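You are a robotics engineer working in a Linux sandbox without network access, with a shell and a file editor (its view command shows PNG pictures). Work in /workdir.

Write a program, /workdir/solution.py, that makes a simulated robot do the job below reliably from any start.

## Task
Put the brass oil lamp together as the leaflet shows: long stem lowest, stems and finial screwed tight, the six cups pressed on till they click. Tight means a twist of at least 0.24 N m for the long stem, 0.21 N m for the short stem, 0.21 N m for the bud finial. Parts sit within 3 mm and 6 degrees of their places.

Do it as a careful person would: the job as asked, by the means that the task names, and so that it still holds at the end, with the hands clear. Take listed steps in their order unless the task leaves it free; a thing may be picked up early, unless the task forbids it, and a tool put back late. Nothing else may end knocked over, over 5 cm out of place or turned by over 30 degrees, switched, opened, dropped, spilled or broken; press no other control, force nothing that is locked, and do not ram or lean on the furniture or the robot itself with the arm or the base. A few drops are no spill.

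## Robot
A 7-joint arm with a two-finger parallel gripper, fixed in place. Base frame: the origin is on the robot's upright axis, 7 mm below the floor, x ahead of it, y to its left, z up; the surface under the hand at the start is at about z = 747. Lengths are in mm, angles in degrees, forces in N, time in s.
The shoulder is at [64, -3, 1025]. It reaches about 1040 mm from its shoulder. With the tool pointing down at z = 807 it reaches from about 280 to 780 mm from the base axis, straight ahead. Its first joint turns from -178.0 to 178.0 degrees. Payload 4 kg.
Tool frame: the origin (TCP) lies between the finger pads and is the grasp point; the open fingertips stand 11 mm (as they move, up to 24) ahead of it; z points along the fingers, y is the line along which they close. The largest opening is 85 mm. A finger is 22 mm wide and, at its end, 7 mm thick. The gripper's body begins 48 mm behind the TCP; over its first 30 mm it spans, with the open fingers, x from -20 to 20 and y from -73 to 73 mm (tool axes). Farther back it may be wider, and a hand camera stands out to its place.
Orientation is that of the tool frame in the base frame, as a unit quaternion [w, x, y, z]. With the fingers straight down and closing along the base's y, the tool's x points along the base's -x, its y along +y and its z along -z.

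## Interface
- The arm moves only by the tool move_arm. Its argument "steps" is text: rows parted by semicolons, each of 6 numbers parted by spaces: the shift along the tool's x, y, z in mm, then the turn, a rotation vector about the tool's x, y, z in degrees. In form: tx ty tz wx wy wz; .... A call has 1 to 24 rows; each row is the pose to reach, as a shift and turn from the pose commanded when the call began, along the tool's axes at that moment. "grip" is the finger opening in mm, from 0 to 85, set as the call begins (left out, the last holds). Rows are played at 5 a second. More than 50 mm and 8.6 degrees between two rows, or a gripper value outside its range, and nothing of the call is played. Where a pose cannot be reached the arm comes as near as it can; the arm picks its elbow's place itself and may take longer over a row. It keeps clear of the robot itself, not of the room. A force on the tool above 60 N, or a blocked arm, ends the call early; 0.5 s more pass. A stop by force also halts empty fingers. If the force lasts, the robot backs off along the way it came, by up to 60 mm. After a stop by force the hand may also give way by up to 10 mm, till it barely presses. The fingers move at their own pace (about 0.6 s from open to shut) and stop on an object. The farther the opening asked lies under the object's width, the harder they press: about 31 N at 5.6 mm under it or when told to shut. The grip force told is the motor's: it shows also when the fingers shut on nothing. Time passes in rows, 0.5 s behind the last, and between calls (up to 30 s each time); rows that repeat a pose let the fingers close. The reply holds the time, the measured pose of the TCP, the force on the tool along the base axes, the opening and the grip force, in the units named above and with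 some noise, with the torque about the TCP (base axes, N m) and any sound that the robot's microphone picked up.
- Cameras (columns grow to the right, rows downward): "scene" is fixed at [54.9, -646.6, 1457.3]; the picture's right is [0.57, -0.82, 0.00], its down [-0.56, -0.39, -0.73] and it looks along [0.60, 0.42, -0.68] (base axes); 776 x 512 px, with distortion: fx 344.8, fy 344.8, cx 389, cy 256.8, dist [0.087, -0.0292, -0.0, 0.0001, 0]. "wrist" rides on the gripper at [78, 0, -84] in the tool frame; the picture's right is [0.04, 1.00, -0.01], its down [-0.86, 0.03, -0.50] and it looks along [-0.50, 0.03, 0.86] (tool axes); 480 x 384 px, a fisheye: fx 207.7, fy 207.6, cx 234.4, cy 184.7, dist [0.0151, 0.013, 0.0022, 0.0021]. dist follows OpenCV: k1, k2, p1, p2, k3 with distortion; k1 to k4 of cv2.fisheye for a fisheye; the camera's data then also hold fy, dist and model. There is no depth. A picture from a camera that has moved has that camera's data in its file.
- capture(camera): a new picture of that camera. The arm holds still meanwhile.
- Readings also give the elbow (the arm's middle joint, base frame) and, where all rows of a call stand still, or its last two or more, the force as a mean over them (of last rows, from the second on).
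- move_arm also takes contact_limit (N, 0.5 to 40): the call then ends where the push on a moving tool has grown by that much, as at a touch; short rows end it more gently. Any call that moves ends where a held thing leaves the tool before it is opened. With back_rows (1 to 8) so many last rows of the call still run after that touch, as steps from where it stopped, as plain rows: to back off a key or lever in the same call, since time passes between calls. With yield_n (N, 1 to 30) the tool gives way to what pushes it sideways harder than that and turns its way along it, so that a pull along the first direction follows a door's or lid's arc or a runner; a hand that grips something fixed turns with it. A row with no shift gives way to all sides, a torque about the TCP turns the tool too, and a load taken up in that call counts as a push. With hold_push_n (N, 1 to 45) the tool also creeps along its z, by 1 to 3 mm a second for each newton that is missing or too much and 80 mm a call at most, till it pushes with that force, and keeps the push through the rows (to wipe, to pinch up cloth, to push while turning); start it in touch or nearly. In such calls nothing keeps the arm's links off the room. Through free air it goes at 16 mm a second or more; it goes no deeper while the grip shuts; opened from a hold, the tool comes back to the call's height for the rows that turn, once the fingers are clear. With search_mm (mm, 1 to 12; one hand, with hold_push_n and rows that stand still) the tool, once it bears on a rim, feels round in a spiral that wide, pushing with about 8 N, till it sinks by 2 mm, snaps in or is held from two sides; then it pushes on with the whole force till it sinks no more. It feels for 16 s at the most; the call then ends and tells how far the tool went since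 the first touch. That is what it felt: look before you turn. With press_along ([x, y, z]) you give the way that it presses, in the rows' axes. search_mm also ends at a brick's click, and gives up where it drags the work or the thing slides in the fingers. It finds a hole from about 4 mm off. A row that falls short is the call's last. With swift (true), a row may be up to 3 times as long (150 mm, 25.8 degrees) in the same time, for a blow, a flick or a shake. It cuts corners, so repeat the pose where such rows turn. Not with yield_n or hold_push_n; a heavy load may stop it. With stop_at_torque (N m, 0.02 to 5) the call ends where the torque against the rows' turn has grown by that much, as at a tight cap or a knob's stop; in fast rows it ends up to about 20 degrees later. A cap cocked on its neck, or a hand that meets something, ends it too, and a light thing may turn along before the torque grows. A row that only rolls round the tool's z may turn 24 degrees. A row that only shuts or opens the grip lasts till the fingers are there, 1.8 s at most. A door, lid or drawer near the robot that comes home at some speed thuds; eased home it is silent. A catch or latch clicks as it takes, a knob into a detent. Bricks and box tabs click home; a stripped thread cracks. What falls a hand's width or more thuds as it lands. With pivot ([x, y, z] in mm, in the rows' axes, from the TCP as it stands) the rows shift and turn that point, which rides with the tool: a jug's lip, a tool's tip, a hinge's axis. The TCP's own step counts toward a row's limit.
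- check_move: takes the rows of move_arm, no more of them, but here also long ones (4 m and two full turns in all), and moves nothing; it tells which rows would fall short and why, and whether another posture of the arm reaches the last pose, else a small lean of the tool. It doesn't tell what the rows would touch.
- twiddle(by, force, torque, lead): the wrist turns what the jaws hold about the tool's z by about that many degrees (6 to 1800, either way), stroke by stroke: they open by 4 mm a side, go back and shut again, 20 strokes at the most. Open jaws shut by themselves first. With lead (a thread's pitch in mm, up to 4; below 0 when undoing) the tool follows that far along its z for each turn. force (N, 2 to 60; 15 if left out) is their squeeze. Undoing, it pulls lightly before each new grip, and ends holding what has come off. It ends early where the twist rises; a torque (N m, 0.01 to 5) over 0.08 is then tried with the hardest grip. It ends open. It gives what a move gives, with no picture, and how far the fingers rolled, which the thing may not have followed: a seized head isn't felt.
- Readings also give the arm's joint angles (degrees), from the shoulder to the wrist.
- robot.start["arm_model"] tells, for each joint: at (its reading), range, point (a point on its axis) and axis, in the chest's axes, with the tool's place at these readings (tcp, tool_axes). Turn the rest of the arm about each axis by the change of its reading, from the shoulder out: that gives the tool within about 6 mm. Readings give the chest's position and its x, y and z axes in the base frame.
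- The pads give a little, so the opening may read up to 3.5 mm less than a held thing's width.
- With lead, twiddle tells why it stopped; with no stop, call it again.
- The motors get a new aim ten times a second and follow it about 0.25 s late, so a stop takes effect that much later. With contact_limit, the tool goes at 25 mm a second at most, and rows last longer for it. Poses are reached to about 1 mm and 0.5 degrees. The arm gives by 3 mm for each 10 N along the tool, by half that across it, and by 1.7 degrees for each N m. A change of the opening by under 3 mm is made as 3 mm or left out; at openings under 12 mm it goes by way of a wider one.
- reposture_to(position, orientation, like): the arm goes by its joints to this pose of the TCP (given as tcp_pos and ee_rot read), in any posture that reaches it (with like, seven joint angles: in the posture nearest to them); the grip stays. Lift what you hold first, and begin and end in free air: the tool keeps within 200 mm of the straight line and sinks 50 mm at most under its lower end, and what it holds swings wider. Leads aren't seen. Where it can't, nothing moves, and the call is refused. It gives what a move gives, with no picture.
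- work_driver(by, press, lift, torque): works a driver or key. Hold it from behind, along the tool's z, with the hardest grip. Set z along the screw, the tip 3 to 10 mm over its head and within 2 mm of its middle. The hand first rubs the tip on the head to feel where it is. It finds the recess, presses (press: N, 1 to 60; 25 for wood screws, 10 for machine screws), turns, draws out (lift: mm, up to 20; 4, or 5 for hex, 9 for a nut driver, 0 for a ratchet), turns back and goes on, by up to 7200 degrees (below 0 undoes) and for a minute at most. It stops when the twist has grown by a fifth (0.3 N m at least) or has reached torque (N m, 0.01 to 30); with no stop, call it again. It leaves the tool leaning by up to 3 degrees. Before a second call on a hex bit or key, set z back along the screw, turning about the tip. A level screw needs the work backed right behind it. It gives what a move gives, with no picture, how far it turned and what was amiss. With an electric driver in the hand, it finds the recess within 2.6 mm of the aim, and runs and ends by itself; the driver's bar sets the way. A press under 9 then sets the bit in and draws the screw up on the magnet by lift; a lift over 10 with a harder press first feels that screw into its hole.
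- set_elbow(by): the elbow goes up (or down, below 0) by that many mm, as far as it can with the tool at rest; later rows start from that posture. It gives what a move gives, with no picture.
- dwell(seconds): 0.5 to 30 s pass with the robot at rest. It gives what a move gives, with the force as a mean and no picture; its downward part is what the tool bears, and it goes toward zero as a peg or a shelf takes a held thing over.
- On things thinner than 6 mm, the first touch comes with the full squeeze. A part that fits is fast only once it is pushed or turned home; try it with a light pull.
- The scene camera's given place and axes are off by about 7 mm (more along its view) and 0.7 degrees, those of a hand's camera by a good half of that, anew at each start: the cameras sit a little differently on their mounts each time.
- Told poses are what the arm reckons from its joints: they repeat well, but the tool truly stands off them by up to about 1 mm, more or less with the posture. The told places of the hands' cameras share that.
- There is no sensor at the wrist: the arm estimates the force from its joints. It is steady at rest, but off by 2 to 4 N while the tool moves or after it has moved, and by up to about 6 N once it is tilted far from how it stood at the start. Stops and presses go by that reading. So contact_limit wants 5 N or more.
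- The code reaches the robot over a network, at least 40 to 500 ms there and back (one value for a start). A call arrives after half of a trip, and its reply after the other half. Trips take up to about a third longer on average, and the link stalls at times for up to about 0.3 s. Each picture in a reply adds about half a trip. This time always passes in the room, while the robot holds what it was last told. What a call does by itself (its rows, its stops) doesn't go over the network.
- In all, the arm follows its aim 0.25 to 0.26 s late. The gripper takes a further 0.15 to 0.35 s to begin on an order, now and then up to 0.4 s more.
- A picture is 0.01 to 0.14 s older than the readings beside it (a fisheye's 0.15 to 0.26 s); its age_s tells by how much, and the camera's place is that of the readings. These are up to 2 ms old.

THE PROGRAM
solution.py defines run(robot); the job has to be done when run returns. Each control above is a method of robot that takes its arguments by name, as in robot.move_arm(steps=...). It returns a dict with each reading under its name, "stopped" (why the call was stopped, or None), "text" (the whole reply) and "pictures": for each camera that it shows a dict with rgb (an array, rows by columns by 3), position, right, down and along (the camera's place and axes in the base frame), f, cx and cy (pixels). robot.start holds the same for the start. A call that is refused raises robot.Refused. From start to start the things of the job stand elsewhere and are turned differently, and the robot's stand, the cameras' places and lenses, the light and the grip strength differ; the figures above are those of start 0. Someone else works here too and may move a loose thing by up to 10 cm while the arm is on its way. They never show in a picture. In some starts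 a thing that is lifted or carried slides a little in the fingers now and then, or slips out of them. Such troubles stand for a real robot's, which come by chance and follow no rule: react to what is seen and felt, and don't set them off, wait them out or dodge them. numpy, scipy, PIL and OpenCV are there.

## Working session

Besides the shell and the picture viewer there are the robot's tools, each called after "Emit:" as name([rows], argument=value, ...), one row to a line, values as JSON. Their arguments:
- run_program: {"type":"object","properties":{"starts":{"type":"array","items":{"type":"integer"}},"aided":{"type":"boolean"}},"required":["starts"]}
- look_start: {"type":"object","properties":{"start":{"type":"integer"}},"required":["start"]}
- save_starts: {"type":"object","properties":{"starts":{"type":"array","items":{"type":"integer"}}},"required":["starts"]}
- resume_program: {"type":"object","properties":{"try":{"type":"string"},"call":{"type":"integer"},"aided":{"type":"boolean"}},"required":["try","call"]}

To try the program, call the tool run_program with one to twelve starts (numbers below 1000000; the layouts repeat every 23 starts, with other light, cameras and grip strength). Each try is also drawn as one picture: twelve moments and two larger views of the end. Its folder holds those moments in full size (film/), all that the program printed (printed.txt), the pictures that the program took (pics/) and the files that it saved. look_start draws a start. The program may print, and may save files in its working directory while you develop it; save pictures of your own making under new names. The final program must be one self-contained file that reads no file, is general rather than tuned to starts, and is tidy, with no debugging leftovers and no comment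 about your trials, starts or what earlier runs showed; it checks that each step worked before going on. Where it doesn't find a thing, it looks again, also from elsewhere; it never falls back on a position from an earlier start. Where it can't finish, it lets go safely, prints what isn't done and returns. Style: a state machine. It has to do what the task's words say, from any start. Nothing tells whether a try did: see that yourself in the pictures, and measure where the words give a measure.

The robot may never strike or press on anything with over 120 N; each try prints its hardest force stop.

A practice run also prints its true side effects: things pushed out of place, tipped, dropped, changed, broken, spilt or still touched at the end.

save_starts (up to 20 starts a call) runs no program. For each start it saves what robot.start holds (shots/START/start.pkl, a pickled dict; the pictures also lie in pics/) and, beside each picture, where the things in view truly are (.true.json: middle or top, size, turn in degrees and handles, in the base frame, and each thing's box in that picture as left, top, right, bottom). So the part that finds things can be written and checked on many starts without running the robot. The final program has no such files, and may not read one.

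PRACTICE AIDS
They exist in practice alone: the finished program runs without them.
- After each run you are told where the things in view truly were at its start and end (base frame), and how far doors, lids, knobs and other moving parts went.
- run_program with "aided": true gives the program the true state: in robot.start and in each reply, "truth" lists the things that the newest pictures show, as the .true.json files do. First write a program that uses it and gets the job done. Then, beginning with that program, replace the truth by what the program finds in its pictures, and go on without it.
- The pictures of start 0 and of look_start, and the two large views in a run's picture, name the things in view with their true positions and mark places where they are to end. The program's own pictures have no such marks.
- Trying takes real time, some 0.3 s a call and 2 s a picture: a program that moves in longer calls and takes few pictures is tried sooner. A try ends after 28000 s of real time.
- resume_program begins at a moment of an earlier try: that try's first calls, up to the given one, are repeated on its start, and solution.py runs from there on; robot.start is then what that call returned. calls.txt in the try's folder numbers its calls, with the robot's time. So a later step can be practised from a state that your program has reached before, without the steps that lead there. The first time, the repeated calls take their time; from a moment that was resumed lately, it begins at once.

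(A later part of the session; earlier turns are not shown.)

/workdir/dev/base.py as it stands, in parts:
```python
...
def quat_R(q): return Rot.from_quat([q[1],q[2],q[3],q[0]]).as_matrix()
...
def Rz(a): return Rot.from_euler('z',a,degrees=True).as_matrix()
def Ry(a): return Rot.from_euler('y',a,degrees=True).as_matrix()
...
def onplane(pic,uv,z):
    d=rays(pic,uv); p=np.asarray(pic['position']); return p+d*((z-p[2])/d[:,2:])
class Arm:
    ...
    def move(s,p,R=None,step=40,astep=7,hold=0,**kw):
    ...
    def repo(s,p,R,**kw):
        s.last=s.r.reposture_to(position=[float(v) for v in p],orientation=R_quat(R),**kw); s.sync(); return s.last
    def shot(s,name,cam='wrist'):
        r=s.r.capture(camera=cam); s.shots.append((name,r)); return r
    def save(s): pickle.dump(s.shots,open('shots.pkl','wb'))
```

```bash
cd /workdir/runs/004_start5; ls . pics | head -80; head -c 1500 printed.txt; grep -n -v "^\(ee_rot\|chest\|elbow\|opening\|grasp\|ft_t\|joint\|contact\|mean\)" printed.txt | tail -n +2| head -50; cat calls.txt | cut -c1-200 | head -40
```

```text
.:
calls.txt
film
film.png
pics
printed.txt
shots.pkl
solution.py

pics:
000_scene.json
000_scene.png
000_wrist.json
000_wrist.png
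002_wrist.json
002_wrist.png
005_wrist.json
005_wrist.png
007_wrist.json
007_wrist.png
009_wrist.json
009_wrist.png
012_wrist.json
012_wrist.png
014_wrist.json
014_wrist.png
016_wrist.json
016_wrist.png
021_wrist.json
021_wrist.png
024_wrist.json
024_wrist.png
029_wrist.json
029_wrist.png
031_wrist.json
031_wrist.png
036_wrist.json
036_wrist.png
039_wrist.json
039_wrist.png
044_wrist.json
044_wrist.png
047_wrist.json
047_wrist.png
052_wrist.json
052_wrist.png
054_wrist.json
054_wrist.png
059_wrist.json
059_wrist.png
062_wrist.json
062_wrist.png
067_wrist.json
067_wrist.png
069_wrist.json
069_wrist.png
074_wrist.json
074_wrist.png
077_wrist.json
077_wrist.png
[{'name': 'lamp foot', 'centre': [607.0, 348.0, 771.0], 'size': [154.0, 154.0, 73.0], 'yaw': -82.0, 'tilt': 0, 'foot_top_z': [735.0, 807.0]}, {'name': 'drip pan', 'centre': [672.0, 573.0, 744.0], 'size': [120.0, 120.0, 19.0], 'yaw': -86.0, 'tilt': 0, 'foot_top_z': [735.0, 754.0]}, {'name': 'branch ring', 'centre': [493.0, 500.0, 744.0], 'size': [167.0, 148.0, 19.0], 'yaw': 132.0, 'tilt': 0, 'foot_top_z': [735.0, 754.0]}, {'name': 'crown dish', 'centre': [752.0, 199.0, 744.0], 'size': [60.0, 60.0, 19.0], 'yaw': -56.0, 'tilt': 0, 'foot_top_z': [735.0, 754.0]}, {'name': 'long stem', 'centre': [590.0, 729.0, 783.0], 'size': [35.0, 35.0, 96.0], 'yaw': -42.0, 'tilt': 0, 'foot_top_z': [735.0, 831.0]}, {'name': 'short stem', 'centre': [469.0, 637.0, 774.0], 'size': [31.0, 31.0, 79.0], 'yaw': -83.0, 'tilt': 0, 'foot_top_z': [735.0, 814.0]}, {'name': 'bud finial', 'centre': [721.0, 59.0, 765.0], 'size': [31.0, 31.0, 60.0], 'yaw': -68.0, 'tilt': 0, 'foot_top_z': [735.0, 795.0]}, {'name': 'oil cup', 'centre': [476.0, 182.0, 749.0], 'size': [44.0, 44.0, 29.0], 'yaw': -71.0, 'tilt': 0, 'foot_top_z': [735.0, 764.0]}, {'name': 'oil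 cup', 'centre': [484.0, 112.0, 749.0], 'size': [44.0, 44.0, 29.0], 'yaw': -85.0, 'tilt': 0, 'foot_top_z': [735.0, 764.0]}, {'name': 'oil cup', 'centre': [418.0, 25.0, 749.0], 'size': [44.0, 44.0, 29.0], 'yaw': -127.0, 'tilt': 0, 'foot_top_z': [735.0, 764.0]}, {'name': 'oil cup', 'centre': [617.0, 201.0, 749.0], 'size': [44.0, 44.0, 29.0], 'yaw': -98.0, 'tilt': 0, 2:[869.1, 290.4, 955.2] [869. 290. 955.] None
3:[842.6, 290.0, 865.2] [842. 290. 865.] None
4:[851.2, 353.3, 921.6] [857. 390. 955.] None
5:[824.0, 353.8, 832.3] [830. 390. 865.] None
6:[828.0, 383.7, 858.7] [845. 490. 955.] None
7:[801.0, 383.2, 769.3] [818. 490. 865.] None
8:crown dish 720.0451374740336 13.05886880817455
9:t: 24.8
10:tcp_pos: [772.4, 99.7, 746.7]
21:stops so far: 1, the hardest at 71 N
22:stopped in row 5: the force on the tool passed its limit at 71 N (the readings are from after the stop); the commanded pose is now the measured one
23:[764.8, 202.9, 799.7] [766.42 203.15 800.  ] None
24:bud finial 663.6279077917083 2.51959134715145
25:t: 33.6
26:tcp_pos: [760.1, 62.5, 824.6]
38:stops so far: 1, the hardest at 71 N
39:[734.9, 59.9, 800.1] [735.94  60.33 800.  ] None
40:oil cup 454.0704791108975 0
41:t: 43.8
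42:tcp_pos: [511.4, 198.1, 794.1]
54:stops so far: 1, the hardest at 71 N
55:[488.8, 187.0, 800.4] [489.74 188.01 800.  ] None
56:lamp foot 648.315509609326 0
57:t: 53.6
58:tcp_pos: [638.8, 369.4, 837.1]
70:stops so far: 1, the hardest at 71 N
71:[618.8, 355.4, 812.0] [619.66 356.05 812.  ] None
72:drip pan 838.3752143282863 37.42064033799405
73:t: 63.7
74:tcp_pos: [699.2, 600.4, 783.4]
86:stops so far: 1, the hardest at 71 N
87:[681.3, 583.1, 799.6] [682.95 583.25 800.  ] None
88:branch ring 661.4295124954737 2.112939624496635
89:t: 72.6
90:tcp_pos: [517.2, 529.7, 783.5]
102:stops so far: 1, the hardest at 71 N
103:[501.1, 510.4, 800.4] [502.82 511.34 800.  ] None
104:short stem 757.0006605016933 20.191771906815347
105:t: 82.4
106:tcp_pos: [488.9, 670.5, 844.1]
118:stops so far: 1, the hardest at 71 N
119:[475.2, 649.4, 819.3] [477.1  649.62 819.  ] None
120:long stem 901.2996172194904 54.158892567068136
121:t: 91.2
122:tcp_pos: [611.2, 761.3, 860.5]
134:stops so far: 1, the hardest at 71 N
135:[597.0, 740.1, 835.9] [598.82 741.13 836.  ] None
1 4.3 s reposture_to
2 4.7 s capture
3 7.2 s move_arm
4 7.6 s capture
5 9.3 s move_arm
6 9.7 s capture
7 11.4 s move_arm
8 11.8 s capture
9 13.6 s move_arm
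10 14.0 s capture
11 15.5 s move_arm
12 15.9 s capture
13 17.6 s move_arm
14 18.0 s capture
15 20.6 s move_arm
16 22.6 s move_arm
17 24.8 s move_arm
18 25.2 s capture
19 27.6 s move_arm
20 28.0 s capture
21 29.9 s move_arm
22 31.6 s move_arm
23 33.6 s move_arm
24 34.0 s capture
25 36.9 s move_arm
26 37.3 s capture
27 39.2 s move_arm
28 41.7 s move_arm
29 43.8 s move_arm
30 44.2 s capture
31 47.1 s move_arm
32 47.5 s capture
33 49.4 s move_arm
34 51.5 s move_arm
35 53.6 s move_arm
36 54.0 s capture
37 57.0 s move_arm
38 57.4 s capture
39 59.5 s move_arm
40 61.6 s move_arm
```

View /workdir/runs/004_start5/film.png

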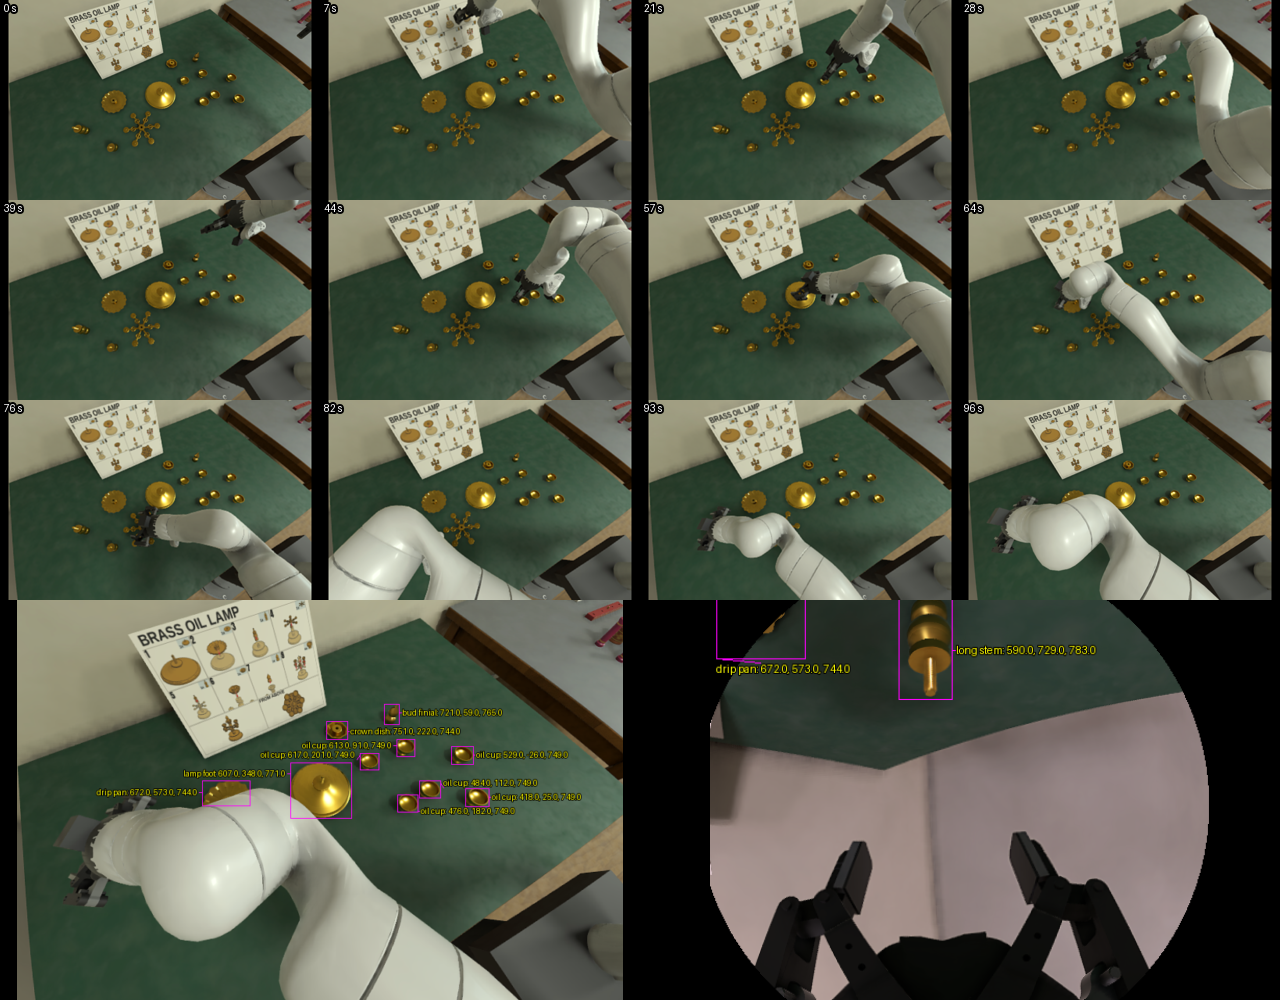

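```bash
cd /workdir/runs/004_start5; cat > /tmp/a.py <<'E'
import pickle,cv2,numpy as np
S=pickle.load(open('shots.pkl','rb'))
ims=[(n,cv2.rotate(r['pictures']['wrist']['rgb'][:,:,::-1],cv2.ROTATE_180)) for n,r in S]
print([n for n,_ in ims])
L=[i for n,i in ims if n in('leaf','l0')]
cv2.imwrite('/tmp/m.png',cv2.resize(np.hstack([L[3][60:],L[4][60:]]),None,fx=2,fy=2,interpolation=cv2.INTER_CUBIC))
P=[i[120:,115:375] for n,i in ims[7:]]
cv2.imwrite('/tmp/m2.png',cv2.resize(np.vstack([np.hstack(P[0:8:2]),np.hstack(P[1:8:2])]),None,fx=1.8,fy=1.8,interpolation=cv2.INTER_CUBIC))
P=[i[100:,65:425] for n,i in ims[7:]]
cv2.imwrite('/tmp/m3.png',cv2.resize(np.vstack([np.hstack(P[8::2]),np.hstack(P[9::2])]),None,fx=1.35,fy=1.35,interpolation=cv2.INTER_CUBIC))
E
python3 /tmp/a.py
```

```text
['l0', 'leaf', 'leaf', 'leaf', 'leaf', 'leaf', 'leaf', 'crown dish top', 'crown dish side', 'bud finial top', 'bud finial side', 'oil cup top', 'oil cup side', 'lamp foot top', 'lamp foot side', 'drip pan top', 'drip pan side', 'branch ring top', 'branch ring side', 'short stem top', 'short stem side', 'long stem top', 'long stem side']
```

View /tmp/m.png

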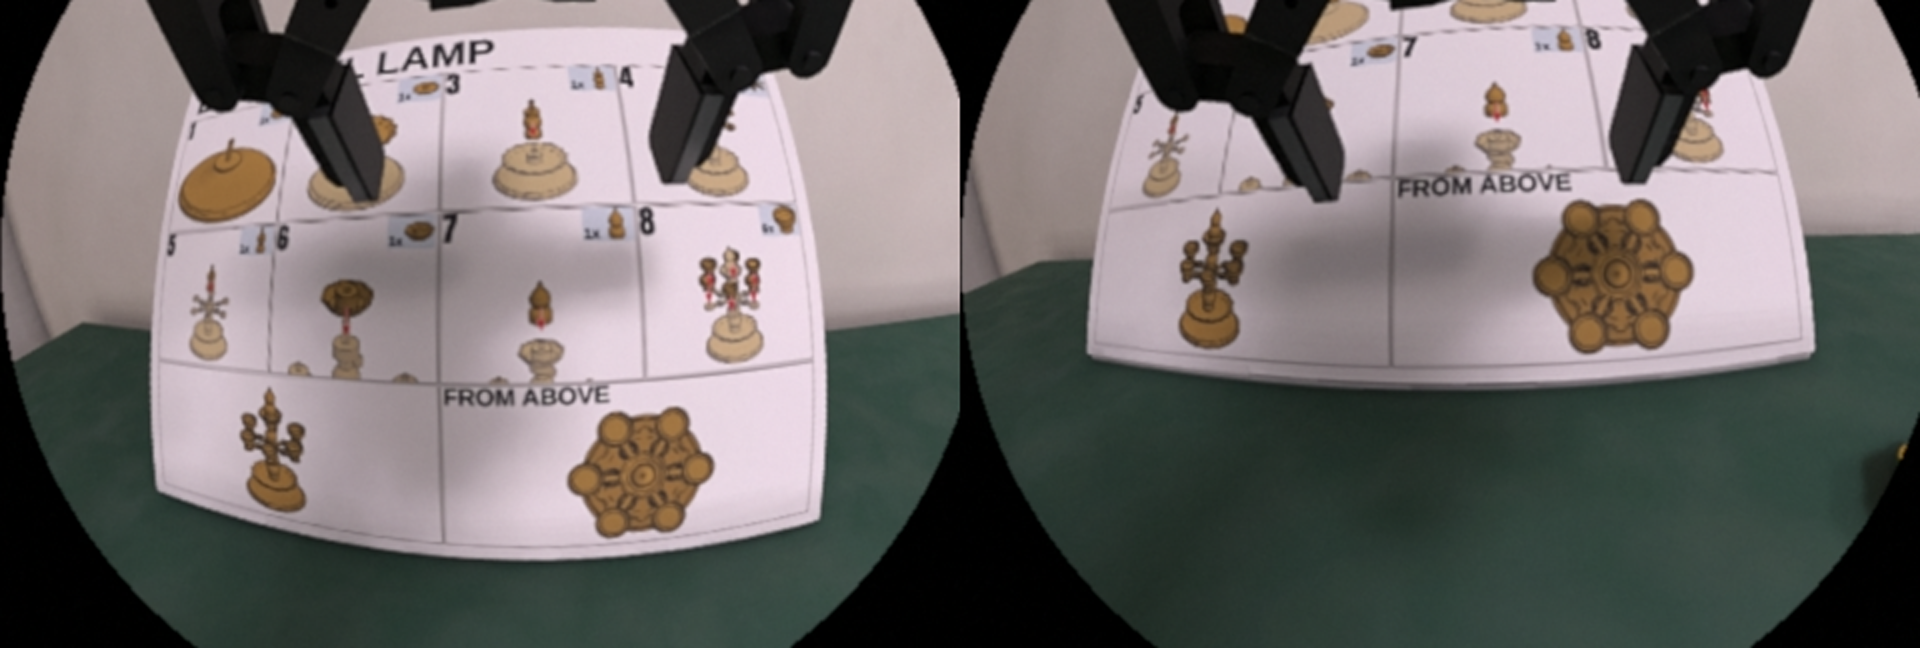

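View /tmp/m2.png

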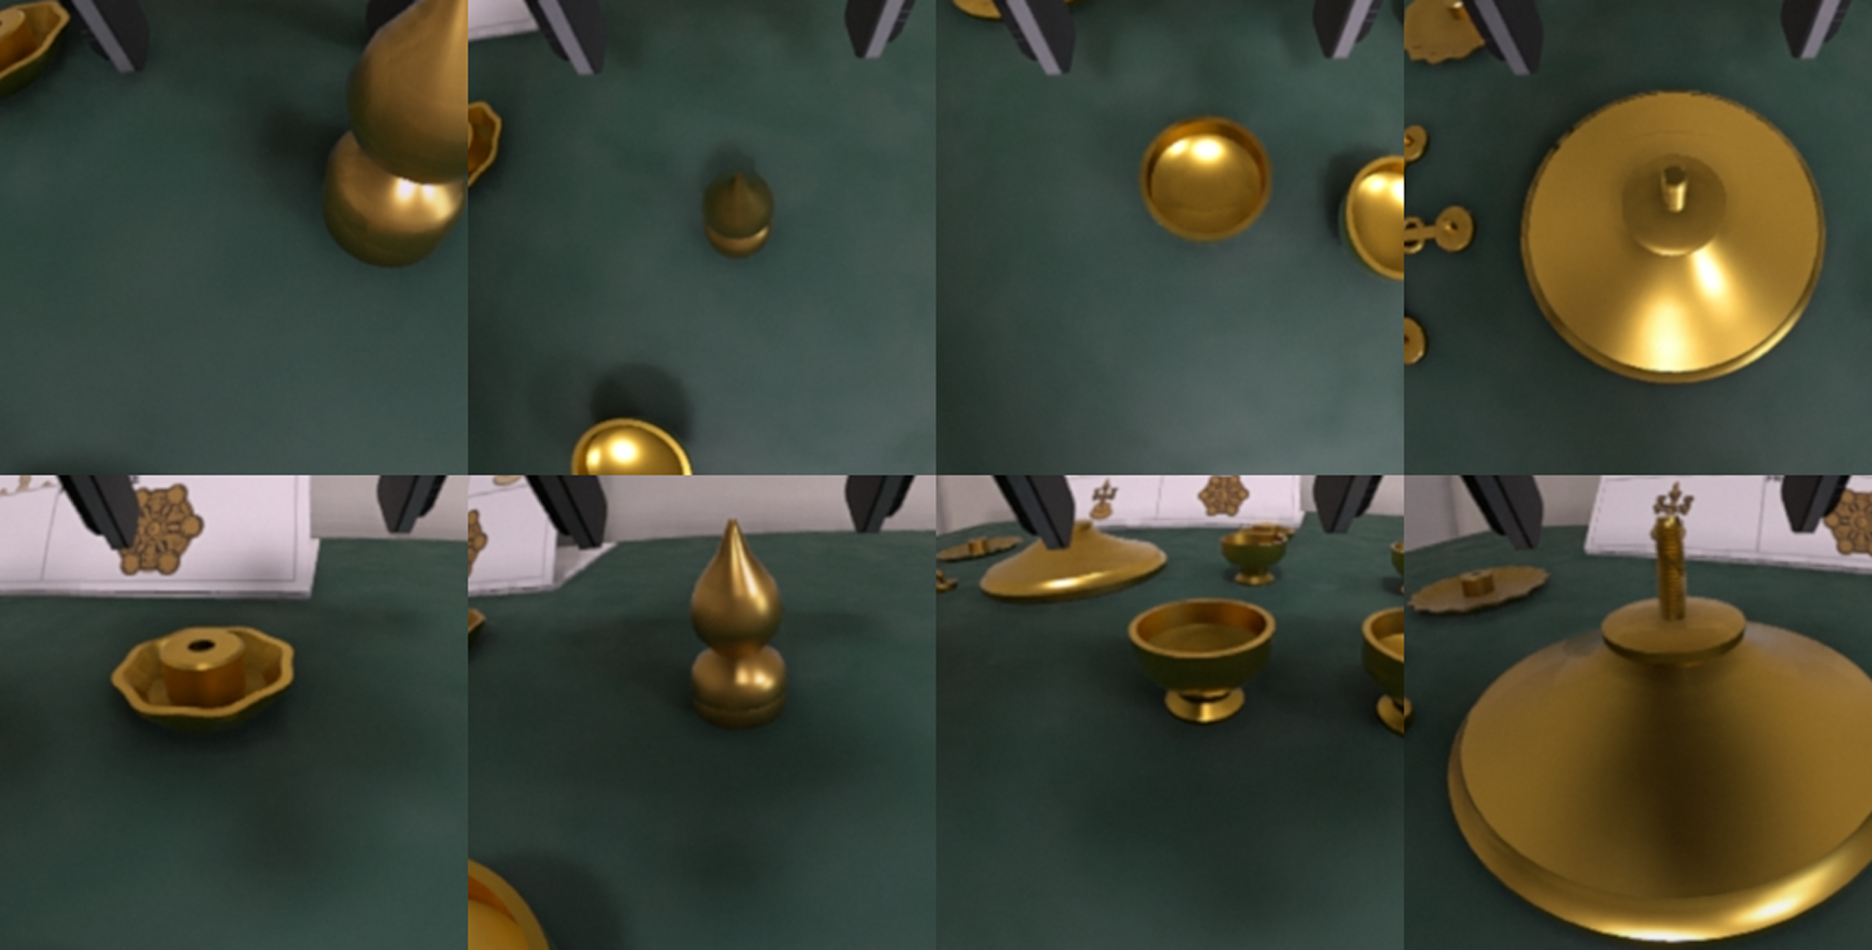

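View /tmp/m3.png

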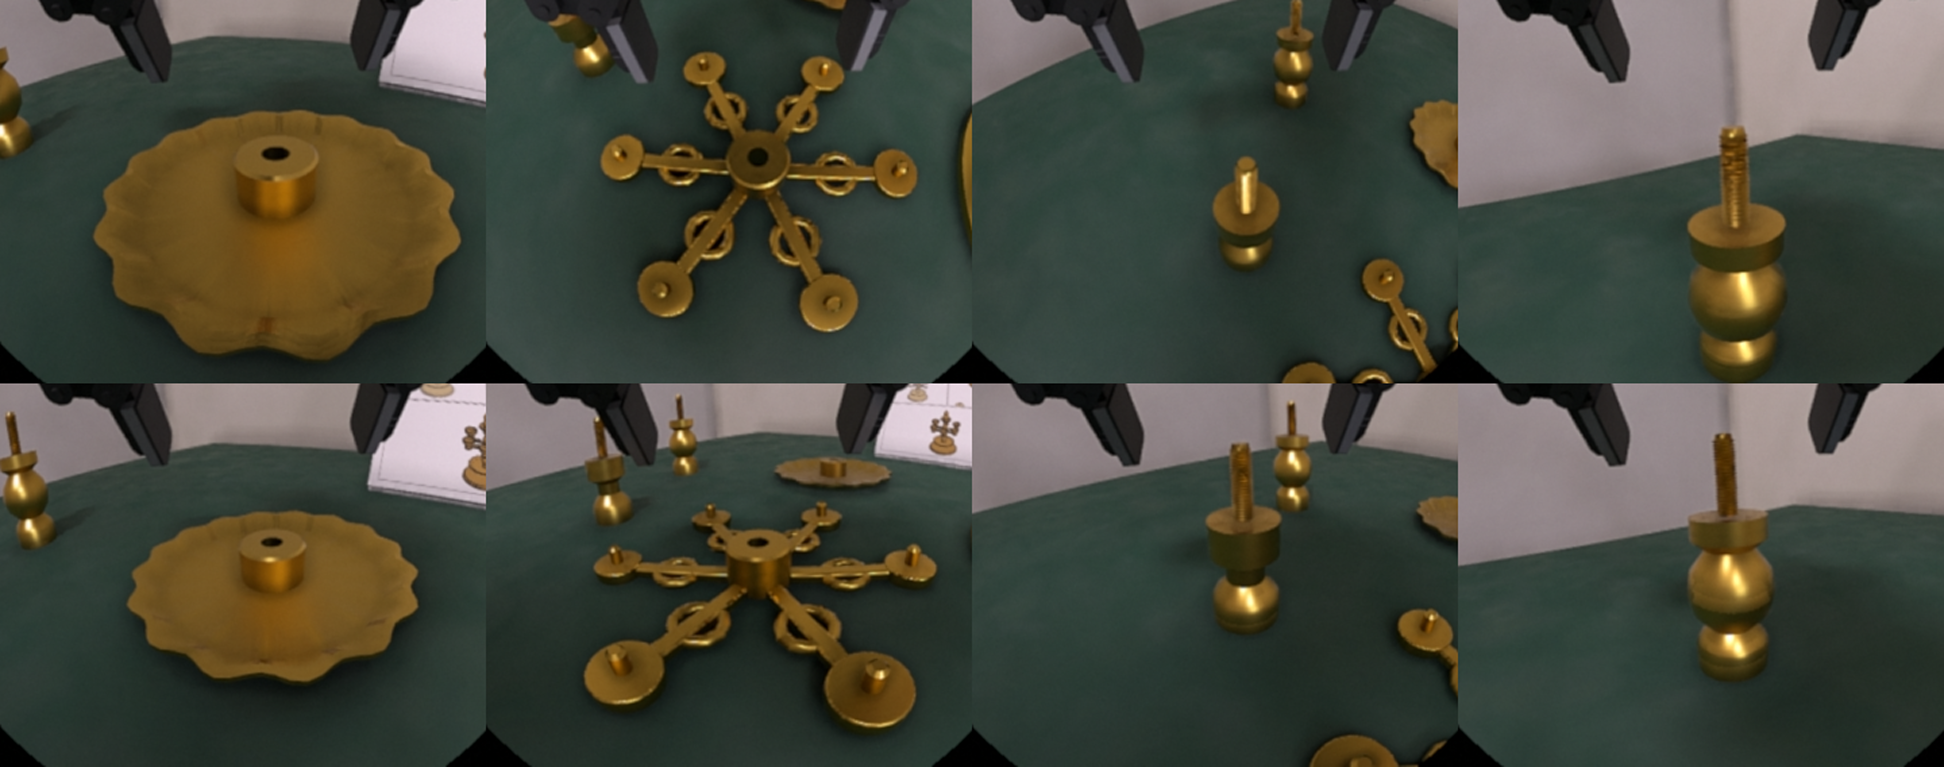

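```bash
cd /workdir/dev && cat >> base.py <<'E'
def frame(yaw,lean=0): return Rz(yaw)@Ry(-lean)@np.diag([1.,-1,-1])
def azim(p): return np.degrees(np.arctan2(p[1],p[0]-60))
def like(p,yaw): return [float(azim(p)),30,0,80,0,70,float((yaw-azim(p)+180)%360-180)]
def brief(r):
    keep=[l for l in r['text'].split('\n') if not l.startswith(('ee_rot','chest','elbow','stops so far','joints allow'))]
    return ' | '.join(keep)
def project(pic,P):
    q=(np.asarray(P,float).reshape(-1,3)-pic['position'])@np.array([pic['right'],pic['down'],pic['along']]).T
    K=np.array([[pic['f'],0,pic['cx']],[0,pic['fy'],pic['cy']],[0,0,1.]]); D=np.asarray(pic['dist'],float)
    f=cv2.fisheye.projectPoints if pic['model']=='fisheye' else cv2.projectPoints
    return f(q.reshape(-1,1,3),np.zeros(3),np.zeros(3),K,D)[0].reshape(-1,2)
E
cat > e2.py <<'E'
def run(robot):
    a=Arm(robot)
    by={}
    for t in robot.start['truth']: by.setdefault(t['name'],t)
    z0=by['lamp foot']['foot_top_z'][0]
    sc=robot.start['pictures']['scene']
    try:
        P=sc['position']+sc['along']*330+sc['down']*90
        print(P)
        ya=np.degrees(np.arctan2(sc['along'][1],sc['along'][0]))
        a.repo([450,150,1000],frame(20),like=like([450,150],20)); print(a.last['text'],list(a.last))
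        Rv=np.array([-sc['right'],np.cross(sc['down'],-sc['right']),sc['down']]).T
        Rv=Rot.from_matrix(Rv).as_matrix()
        try:
            a.repo(P,Rv); print(brief(a.last))
            a.shot('g0','scene')
            a.move(P,Rv@Rz(90),grip=45,hold=2); a.shot('g1','scene'); print(brief(a.last))
            a.move(P,Rv@Rz(135),grip=45,hold=2); a.shot('g2','scene'); print(brief(a.last))
        except robot.Refused as e: print('refused',e)
        a.repo([450,150,1000],frame(20),like=like([450,150],20)); print(brief(a.last))
        print(robot.check_move(steps='400 0 0 0 0 0'))
        a.move([780,250,1000],grip=85); print(a.last['text'],a.last['stopped'])
        r=robot.move_arm(steps='0 0 0 0 0 0');print(brief(r))
        r=robot.move_arm(steps='-40 0 0 0 0 0');print(brief(r))
        a.repo([450,150,1000],frame(20),like=like([450,150],20)); print(brief(a.last))
        for az in (-5,25,55):
            p=np.array([60,0,z0+230])+Rz(az)@[520,0,0]
            a.move(p,frame(az,25),hold=1); a.shot('survey'); print(brief(a.last))
        c=np.array(by['lamp foot']['centre']); az=azim(c); s=by['lamp foot']['size'][0]/144
        for dy in (0,-80,-160,80,160):
            if dy==80: a.move(a.p,frame(az-40))
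            a.move(np.r_[c[:2],z0+110]-Rz(az+dy)@[30,0,0],frame(az+dy),hold=1); a.shot('foot'); print(brief(a.last))
        a.move([450,0,z0+110],frame(az),grip=0)
        a.move([350,0,z0+50]); 
        a.move([350,0,z0+10],step=2,contact_limit=6); print('touch closed',z0,brief(a.last))
        a.move([350,0,z0+50],grip=28,hold=3); 
        a.move([350,0,z0+10],step=2,contact_limit=6); print('touch 28',z0,brief(a.last))
        a.move([350,0,z0+50],grip=44,hold=3); 
        a.move([350,0,z0+10],step=2,contact_limit=6); print('touch 44',z0,brief(a.last))
        a.move([350,0,z0+130])
        a.move(np.r_[c[:2],z0+130],grip=30)
        a.move(np.r_[c[:2],z0+42*s+26],hold=2); print(brief(a.last))
        a.move(a.p,grip=0,hold=4); print(brief(a.last)); a.shot('held')
        a.move(a.p+[0,0,15],step=3,hold=4); print('lifted',brief(a.last)); a.shot('held')
        a.move(a.p+[-70,0,0],step=10,hold=4); print(brief(a.last))
        a.move(a.p+[0,0,-15],step=2,hold=4); print(brief(a.last))
        a.move(a.p,grip=30,hold=4); print(brief(a.last))
        a.move(a.p+[0,0,100]); a.shot('end')
    finally:
        a.save()
E
cat base.py e2.py > ../solution.py
```

```text
(no output)
```

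Emit:
run_program(starts=[4], aided=true)

```text
start 4: the program ran to its end; ended at 110 s after 49 calls; force stops 0; side effects: none; picture: runs/005_start4/film.png
truly, at the start (base frame, mm): lamp foot middle [608.0, 270.0, 774.0], turned -88.0 degrees; drip pan middle [526.0, 484.0, 748.0], turned -78.0 degrees; branch ring middle [701.0, 483.0, 748.0], turned -67.0 degrees; crown dish middle [463.0, 121.0, 748.0], turned -47.0 degrees; long stem middle [605.0, 667.0, 785.0], turned -87.0 degrees; short stem middle [676.0, -13.0, 777.0], turned -79.0 degrees; bud finial middle [394.0, 558.0, 767.0], turned -89.0 degrees; oil cup middle [419.0, 268.0, 752.0], turned -106.0 degrees; oil cup middle [750.0, 207.0, 752.0], turned -95.0 degrees; oil cup middle [494.0, -52.0, 752.0], turned -131.0 degrees; oil cup middle [606.0, 142.0, 752.0], turned -89.0 degrees; oil cup middle [657.0, 68.0, 752.0], turned -93.0 degrees; oil cup middle [607.0, -18.0, 752.0], turned -94.0 degrees
truly, at the end (base frame, mm): lamp foot middle [538.0, 270.0, 774.0], turned -88.0 degrees; drip pan middle [526.0, 484.0, 748.0], turned -78.0 degrees; branch ring middle [701.0, 483.0, 748.0], turned -67.0 degrees; crown dish middle [463.0, 121.0, 748.0], turned -47.0 degrees; long stem middle [605.0, 667.0, 785.0], turned -87.0 degrees; short stem middle [676.0, -13.0, 777.0], turned -79.0 degrees; bud finial middle [394.0, 558.0, 767.0], turned -89.0 degrees; oil cup middle [419.0, 268.0, 752.0], turned -106.0 degrees; oil cup middle [750.0, 207.0, 752.0], turned -95.0 degrees; oil cup middle [494.0, -52.0, 752.0], turned -131.0 degrees; oil cup middle [606.0, 142.0, 752.0], turned -89.0 degrees; oil cup middle [657.0, 68.0, 752.0], turned -93.0 degrees; oil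 cup middle [607.0, -18.0, 752.0], turned -94.0 degrees; leaflet middle [923.0, 259.0, 862.0], turned -89.0 degrees
[349.2, -1.3, 762.3] | contact_force: [1.4, 0.2, 0.0] | ft_torque: [-0.11, 0.23, -0.03] | opening: 0.0 | grasp_force: 28.1 | joint angles: [-1.7, 32.6, -2.1, 135.7, 7.4, 11.9, 19.1] | stopped in row 15: the force on the tool changed by as much as was asked; the commanded pose now lies on the row's line, as far along as the tool got
touch 28 738.0 t: 80.0 | tcp_pos: [350.5, 0.3, 762.2] | contact_force: [1.6, -0.1, 1.7] | ft_torque: [-0.03, 0.25, -0.03] | opening: 28.2 | grasp_force: 0.0 | joint angles: [-1.5, 32.7, -2.2, 135.5, 7.4, 12.0, 18.8] | stopped in row 15: the force on the tool changed by as much as was asked; the commanded pose now lies on the row's line, as far along as the tool got
touch 44 738.0 t: 85.4 | tcp_pos: [349.2, -0.5, 760.4] | contact_force: [3.7, 2.0, 0.5] | ft_torque: [-0.32, 0.44, -0.05] | opening: 44.2 | grasp_force: 0.0 | joint angles: [-1.7, 33.0, -2.2, 135.8, 7.6, 11.5, 18.7] | stopped in row 16: the force on the tool changed by as much as was asked; the commanded pose now lies on the row's line, as far along as the tool got
t: 92.6 | tcp_pos: [609.4, 269.8, 807.9] | contact_force: [0.5, -0.8, 0.8] | mean force: [1.38, -0.34, 2.31] | ft_torque: [0.09, 0.0, -0.18] | opening: 30.1 | grasp_force: 0.1 | joint angles: [23.1, 54.1, -6.3, 65.7, 5.8, 60.5, -3.4]
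t: 94.7 | tcp_pos: [609.2, 270.0, 807.6] | contact_force: [0.3, -0.3, 0.5] | mean force: [0.37, -0.51, 0.6] | ft_torque: [0.18, 0.06, -0.25] | opening: 7.7 | grasp_force: 35.3 | joint angles: [23.1, 54.2, -6.3, 65.7, 5.8, 60.5, -3.4]
lifted t: 98.3 | tcp_pos: [609.7, 269.5, 821.9] | contact_force: [1.4, -0.6, -15.2] | mean force: [0.66, 0.16, -14.53] | ft_torque: [0.11, 0.16, -0.11] | opening: 7.7 | grasp_force: 35.0 | joint angles: [23.0, 53.2, -6.4, 64.8, 5.7, 62.6, -3.2]
t: 102.4 | tcp_pos: [539.4, 269.9, 822.2] | contact_force: [1.0, -0.1, -12.7] | mean force: [1.86, -0.56, -12.75] | ft_torque: [0.07, 0.07, -0.02] | opening: 7.7 | grasp_force: 34.6 | joint angles: [25.6, 45.8, -6.5, 81.0, 5.7, 53.9, -7.3]
t: 105.5 | tcp_pos: [538.8, 270.0, 807.5] | contact_force: [0.0, 0.4, -13.1] | mean force: [-0.03, 0.41, -13.26] | ft_torque: [0.0, -0.09, -0.06] | opening: 7.7 | grasp_force: 35.2 | joint angles: [25.7, 47.0, -6.4, 81.7, 5.9, 52.0, -7.4]
t: 108.4 | tcp_pos: [540.1, 269.8, 807.4] | contact_force: [3.0, -1.1, -0.1] | mean force: [2.22, -0.08, -0.78] | ft_torque: [0.19, 0.32, -0.09] | opening: 30.4 | grasp_force: 0.1 | joint angles: [25.6, 47.2, -6.4, 81.5, 5.8, 52.1, -7.3]
```

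```bash
cd /workdir/runs/005_start4; head -n -9 printed.txt | cut -c1-420; cat > /tmp/a.py <<'E'
import sys; sys.path.insert(0,'/workdir/dev')
from base import *
S=pickle.load(open('shots.pkl','rb'))
o=[]
for n,r in S:
    if n[0]=='g':
        p=r['pictures']['scene']; im=cv2.resize(p['rgb'][:,:,::-1],None,fx=2,fy=2,interpolation=cv2.INTER_CUBIC)
        R=quat_R(r['ee_rot']);t=np.array(r['tcp_pos'])
        for z in range(-200,21,20):
            for x in range(-100,101,20):
                q=[x,0,z] if n=='g0' else [0,x,z]
                if n=='g2': continue
                u=project(p,t+R@q)[0]*2+.5
                cv2.circle(im,tuple(int(v) for v in u),2,(0,0,255) if x==0 or z%100==0 else (255,255,0),-1)
        o.append(im[0:800,480:1080])
cv2.imwrite('/tmp/m.png',np.hstack(o))
E
python3 /tmp/a.py
```

```text
[ 278.04  457.06 1026.98]
t: 8.2
tcp_pos: [450.0, 149.8, 1000.2]
ee_rot: [-0.001, 0.985, 0.174, -0.001]
contact_force: [1.5, -0.7, -0.7]
ft_torque: [0.15, 0.18, 0.04]
opening: 85.1
grasp_force: 0.1
joint angles: [12.3, 18.0, -11.4, 94.0, 3.7, 68.4, -4.5]
elbow: [187.0, 22.1, 1425.1]
chest position: [-0.1, -0.0, 1024.9]
chest axes: [[1.0, 0.0, 0.0], [0.0, 1.0, 0.0], [0.0, 0.0, 1.0]] ['stopped', 'text', 't', 'tcp_pos', 'ee_rot', 'contact_force', 'ft_torque', 'opening', 'grasp_force', 'joint angles', 'elbow', 'chest position', 'chest axes', 'truth', 'pictures']
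t: 10.6 | tcp_pos: [276.9, 457.1, 1027.2] | contact_force: [1.6, -0.4, 1.0] | ft_torque: [-0.03, 0.2, -0.05] | opening: 85.1 | grasp_force: 0.1 | joint angles: [38.0, 41.0, -20.6, 62.1, -16.9, 93.0, 25.0]
t: 14.7 | tcp_pos: [279.1, 457.0, 1026.4] | contact_force: [2.5, 1.0, 0.8] | mean force: [2.29, 0.95, 0.88] | ft_torque: [-0.19, 0.26, 0.09] | opening: 45.1 | grasp_force: 0.0 | joint angles: [47.1, 39.4, -0.9, 62.7, -27.8, 96.1, -56.9]
t: 17.6 | tcp_pos: [279.4, 456.7, 1026.8] | contact_force: [0.2, 1.2, 0.9] | mean force: [0.79, 0.97, 0.79] | ft_torque: [-0.29, 0.11, 0.13] | opening: 45.1 | grasp_force: 0.0 | joint angles: [51.4, 39.3, 8.3, 63.0, -32.9, 98.0, -98.8]
t: 23.6 | tcp_pos: [450.4, 150.1, 999.8] | contact_force: [1.8, 1.1, -0.4] | ft_torque: [-0.17, 0.27, 0.03] | opening: 45.1 | grasp_force: 0.0 | joint angles: [12.3, 17.9, -11.3, 94.3, 3.5, 68.0, -4.4]
{'stopped': None, 'text': 'would fall short: row 1 (row 1: joint 4 at its end (1 is at the shoulder); short by 139.0 mm and 0.0 degrees; no clear posture reaches the last pose from here)', 'would fall short': 'row 1 (row 1: joint 4 at its end (1 is at the shoulder); short by 139.0 mm and 0.0 degrees; no clear posture reaches the last pose from here)', 'truth': [{'name': 'lamp foot', 'centre': [608.0, 270.0, 774.0], '
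t: 26.7
tcp_pos: [699.8, 225.7, 999.5]
ee_rot: [-0.002, 0.985, 0.173, 0.001]
contact_force: [1.2, -0.4, -0.5]
ft_torque: [-0.03, 0.18, 0.0]
opening: 85.1
grasp_force: 0.0
joint angles: [19.1, 66.1, -6.2, 3.0, 5.9, 110.8, 0.4]
elbow: [424.9, 120.9, 1195.9]
out of reach, approached as far as the arm can: row 7 (row 7: joint 4 at its end (1 is at the shoulder); short by 7.0 mm and 0.0 degrees)
joints allow a turn about the tool's z of: [170.0, -170.0]
chest position: [-0.1, -0.0, 1024.9]
chest axes: [[1.0, 0.0, 0.0], [0.0, 1.0, 0.0], [0.0, 0.0, 1.0]] None
t: 27.7 | tcp_pos: [699.7, 225.8, 999.3] | contact_force: [1.6, 0.1, -0.2] | mean force: [1.62, 0.03, -0.18] | ft_torque: [-0.06, 0.26, 0.0] | opening: 85.1 | grasp_force: 0.1 | joint angles: [19.1, 66.2, -6.1, 2.8, 5.8, 110.9, 0.4]
t: 29.5 | tcp_pos: [662.8, 212.4, 999.3] | contact_force: [2.2, -0.4, 0.1] | ft_torque: [0.17, 0.25, -0.04] | opening: 85.1 | grasp_force: 0.1 | joint angles: [18.2, 50.4, -3.4, 36.8, 2.4, 92.6, -0.4]
t: 33.0 | tcp_pos: [449.8, 150.5, 1000.7] | contact_force: [0.8, 0.9, -0.5] | ft_torque: [-0.12, 0.06, -0.1] | opening: 85.1 | grasp_force: 0.1 | joint angles: [12.7, 17.8, -10.9, 94.2, 3.5, 68.2, -4.4]
t: 35.2 | tcp_pos: [577.8, -46.3, 967.4] | contact_force: [2.4, 0.4, 1.0] | ft_torque: [0.0, 0.32, -0.06] | opening: 85.1 | grasp_force: 0.0 | joint angles: [-6.3, 18.1, -1.0, 106.0, 0.1, 31.2, 0.5]
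t: 37.9 | tcp_pos: [531.2, 219.5, 966.6] | contact_force: [0.1, 1.9, 0.6] | ft_torque: [-0.17, -0.1, -0.16] | opening: 85.1 | grasp_force: 0.1 | joint angles: [17.0, 18.5, -10.1, 106.2, 7.1, 30.7, -6.3]
t: 40.7 | tcp_pos: [358.2, 425.7, 966.6] | contact_force: [-0.5, 1.3, 2.0] | ft_torque: [-0.24, -0.07, -0.11] | opening: 85.1 | grasp_force: 0.0 | joint angles: [38.9, 19.7, -20.9, 105.5, 14.9, 32.0, -13.0]
t: 43.8 | tcp_pos: [581.6, 255.9, 846.5] | contact_force: [1.9, -0.8, 1.4] | ft_torque: [0.26, 0.21, -0.01] | opening: 85.1 | grasp_force: 0.1 | joint angles: [20.7, 47.8, -10.5, 72.1, 8.9, 61.1, -6.1]
t: 47.4 | tcp_pos: [590.0, 293.5, 845.8] | contact_force: [1.9, 0.6, 1.2] | ft_torque: [-0.05, 0.1, -0.02] | opening: 85.1 | grasp_force: 0.0 | joint angles: [33.3, 50.5, 9.6, 65.8, -8.2, 64.7, -77.3]
t: 51.1 | tcp_pos: [628.3, 290.4, 846.0] | contact_force: [1.0, 1.0, 0.9] | ft_torque: [-0.15, 0.12, 0.03] | opening: 85.1 | grasp_force: 0.0 | joint angles: [37.9, 56.6, 27.7, 56.0, -24.1, 72.6, -147.8]
t: 60.3 | tcp_pos: [616.0, 240.5, 846.1] | contact_force: [2.0, 0.1, -1.9] | ft_torque: [-0.03, 0.26, -0.01] | opening: 85.1 | grasp_force: 0.0 | joint angles: [11.3, 53.5, -26.7, 64.7, 23.1, 67.0, 68.9]
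t: 64.0 | tcp_pos: [637.3, 272.6, 846.1] | contact_force: [-0.4, -0.7, 0.2] | ft_torque: [0.0, -0.16, 0.05] | opening: 85.1 | grasp_force: 0.0 | joint angles: [10.1, 61.3, -41.9, 54.2, 37.3, 75.8, 142.0]Traceback (most recent call last):
  File "/tmp/a.py", line 8, in <module>
    R=quat_R(r['ee_rot']);t=np.array(r['tcp_pos'])
             ~^^^^^^^^^^
KeyError: 'ee_rot'
```

View /tmp/m.png

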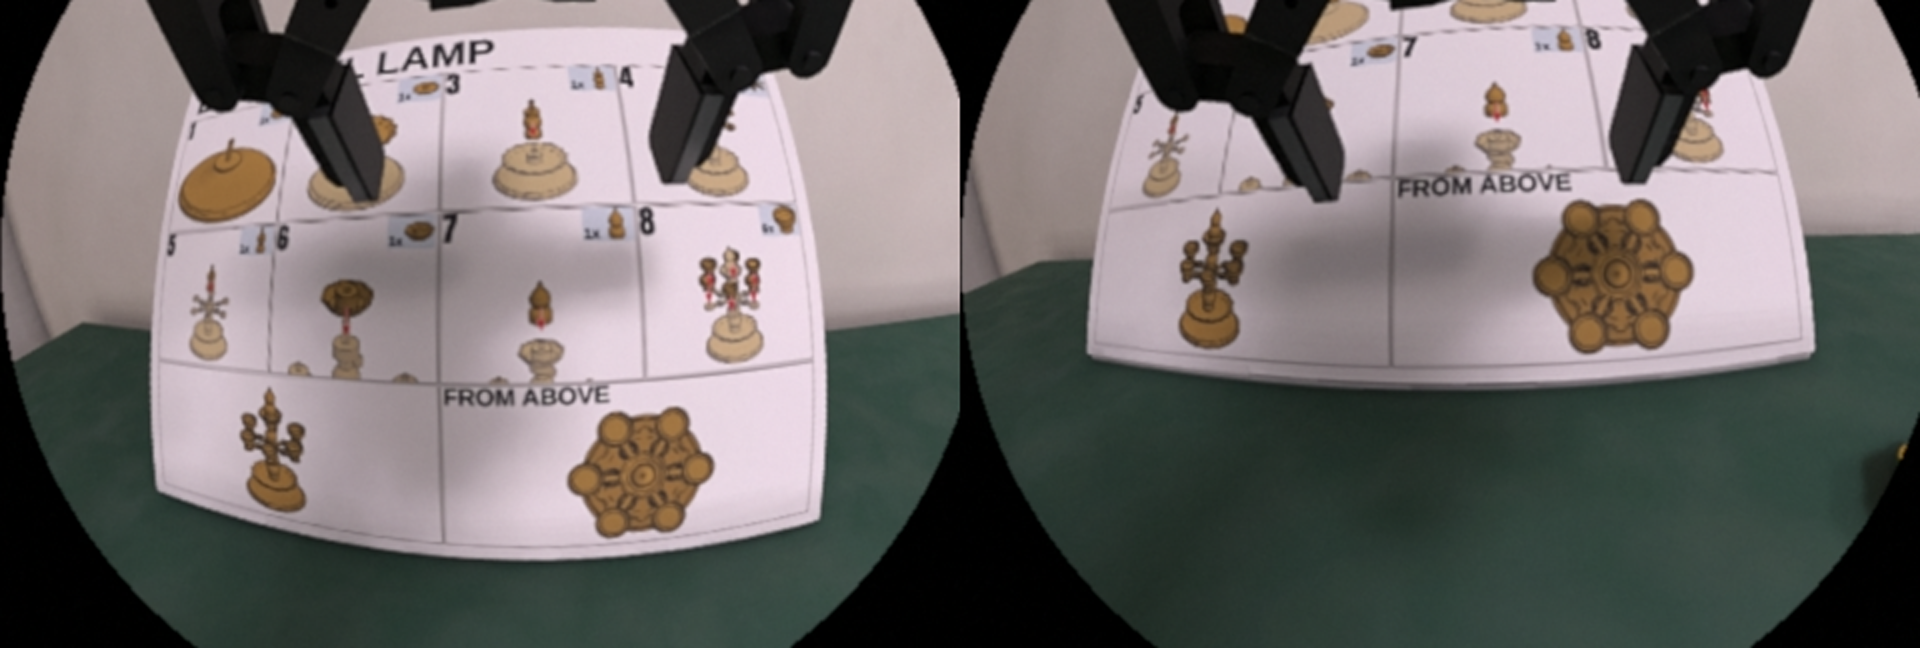

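```bash
cd /workdir/runs/005_start4; sed -i 's/r=s.r.capture(camera=cam); s.shots.append((name,r)); return r/r=s.r.capture(camera=cam); s.shots.append((name,{**s.last,**r})); return r/' /workdir/dev/base.py; cat > /tmp/a.py <<'E'
import sys; sys.path.insert(0,'/workdir/dev')
from base import *
S=pickle.load(open('shots.pkl','rb'))
o=[]
print(list(S[0][1]),S[0][1]['text'],S[4][1]['text'])
for n,r in S:
    if n[0]=='g':
        p=sc=r['pictures']['scene']; im=cv2.resize(p['rgb'][:,:,::-1],None,fx=2,fy=2,interpolation=cv2.INTER_CUBIC)
        t=sc['position']+sc['along']*330+sc['down']*90
        R=np.array([-sc['right'],np.cross(sc['down'],-sc['right']),sc['down']]).T
        for z in range(-200,21,20):
            for x in range(-100,101,20):
                if n=='g2': continue
                u=project(p,t+R@[x,0,z])[0]*2+.5
                cv2.circle(im,tuple(int(v) for v in u),2,(0,0,255) if x==0 or z%100==0 else (255,255,0),-1)
        o.append(im[100:800,480:1080])
cv2.imwrite('/tmp/m.png',np.hstack(o))
E
python3 /tmp/a.py
```

```text
['stopped', 'text', 'taken', 'truth', 'pictures'] taken taken
```

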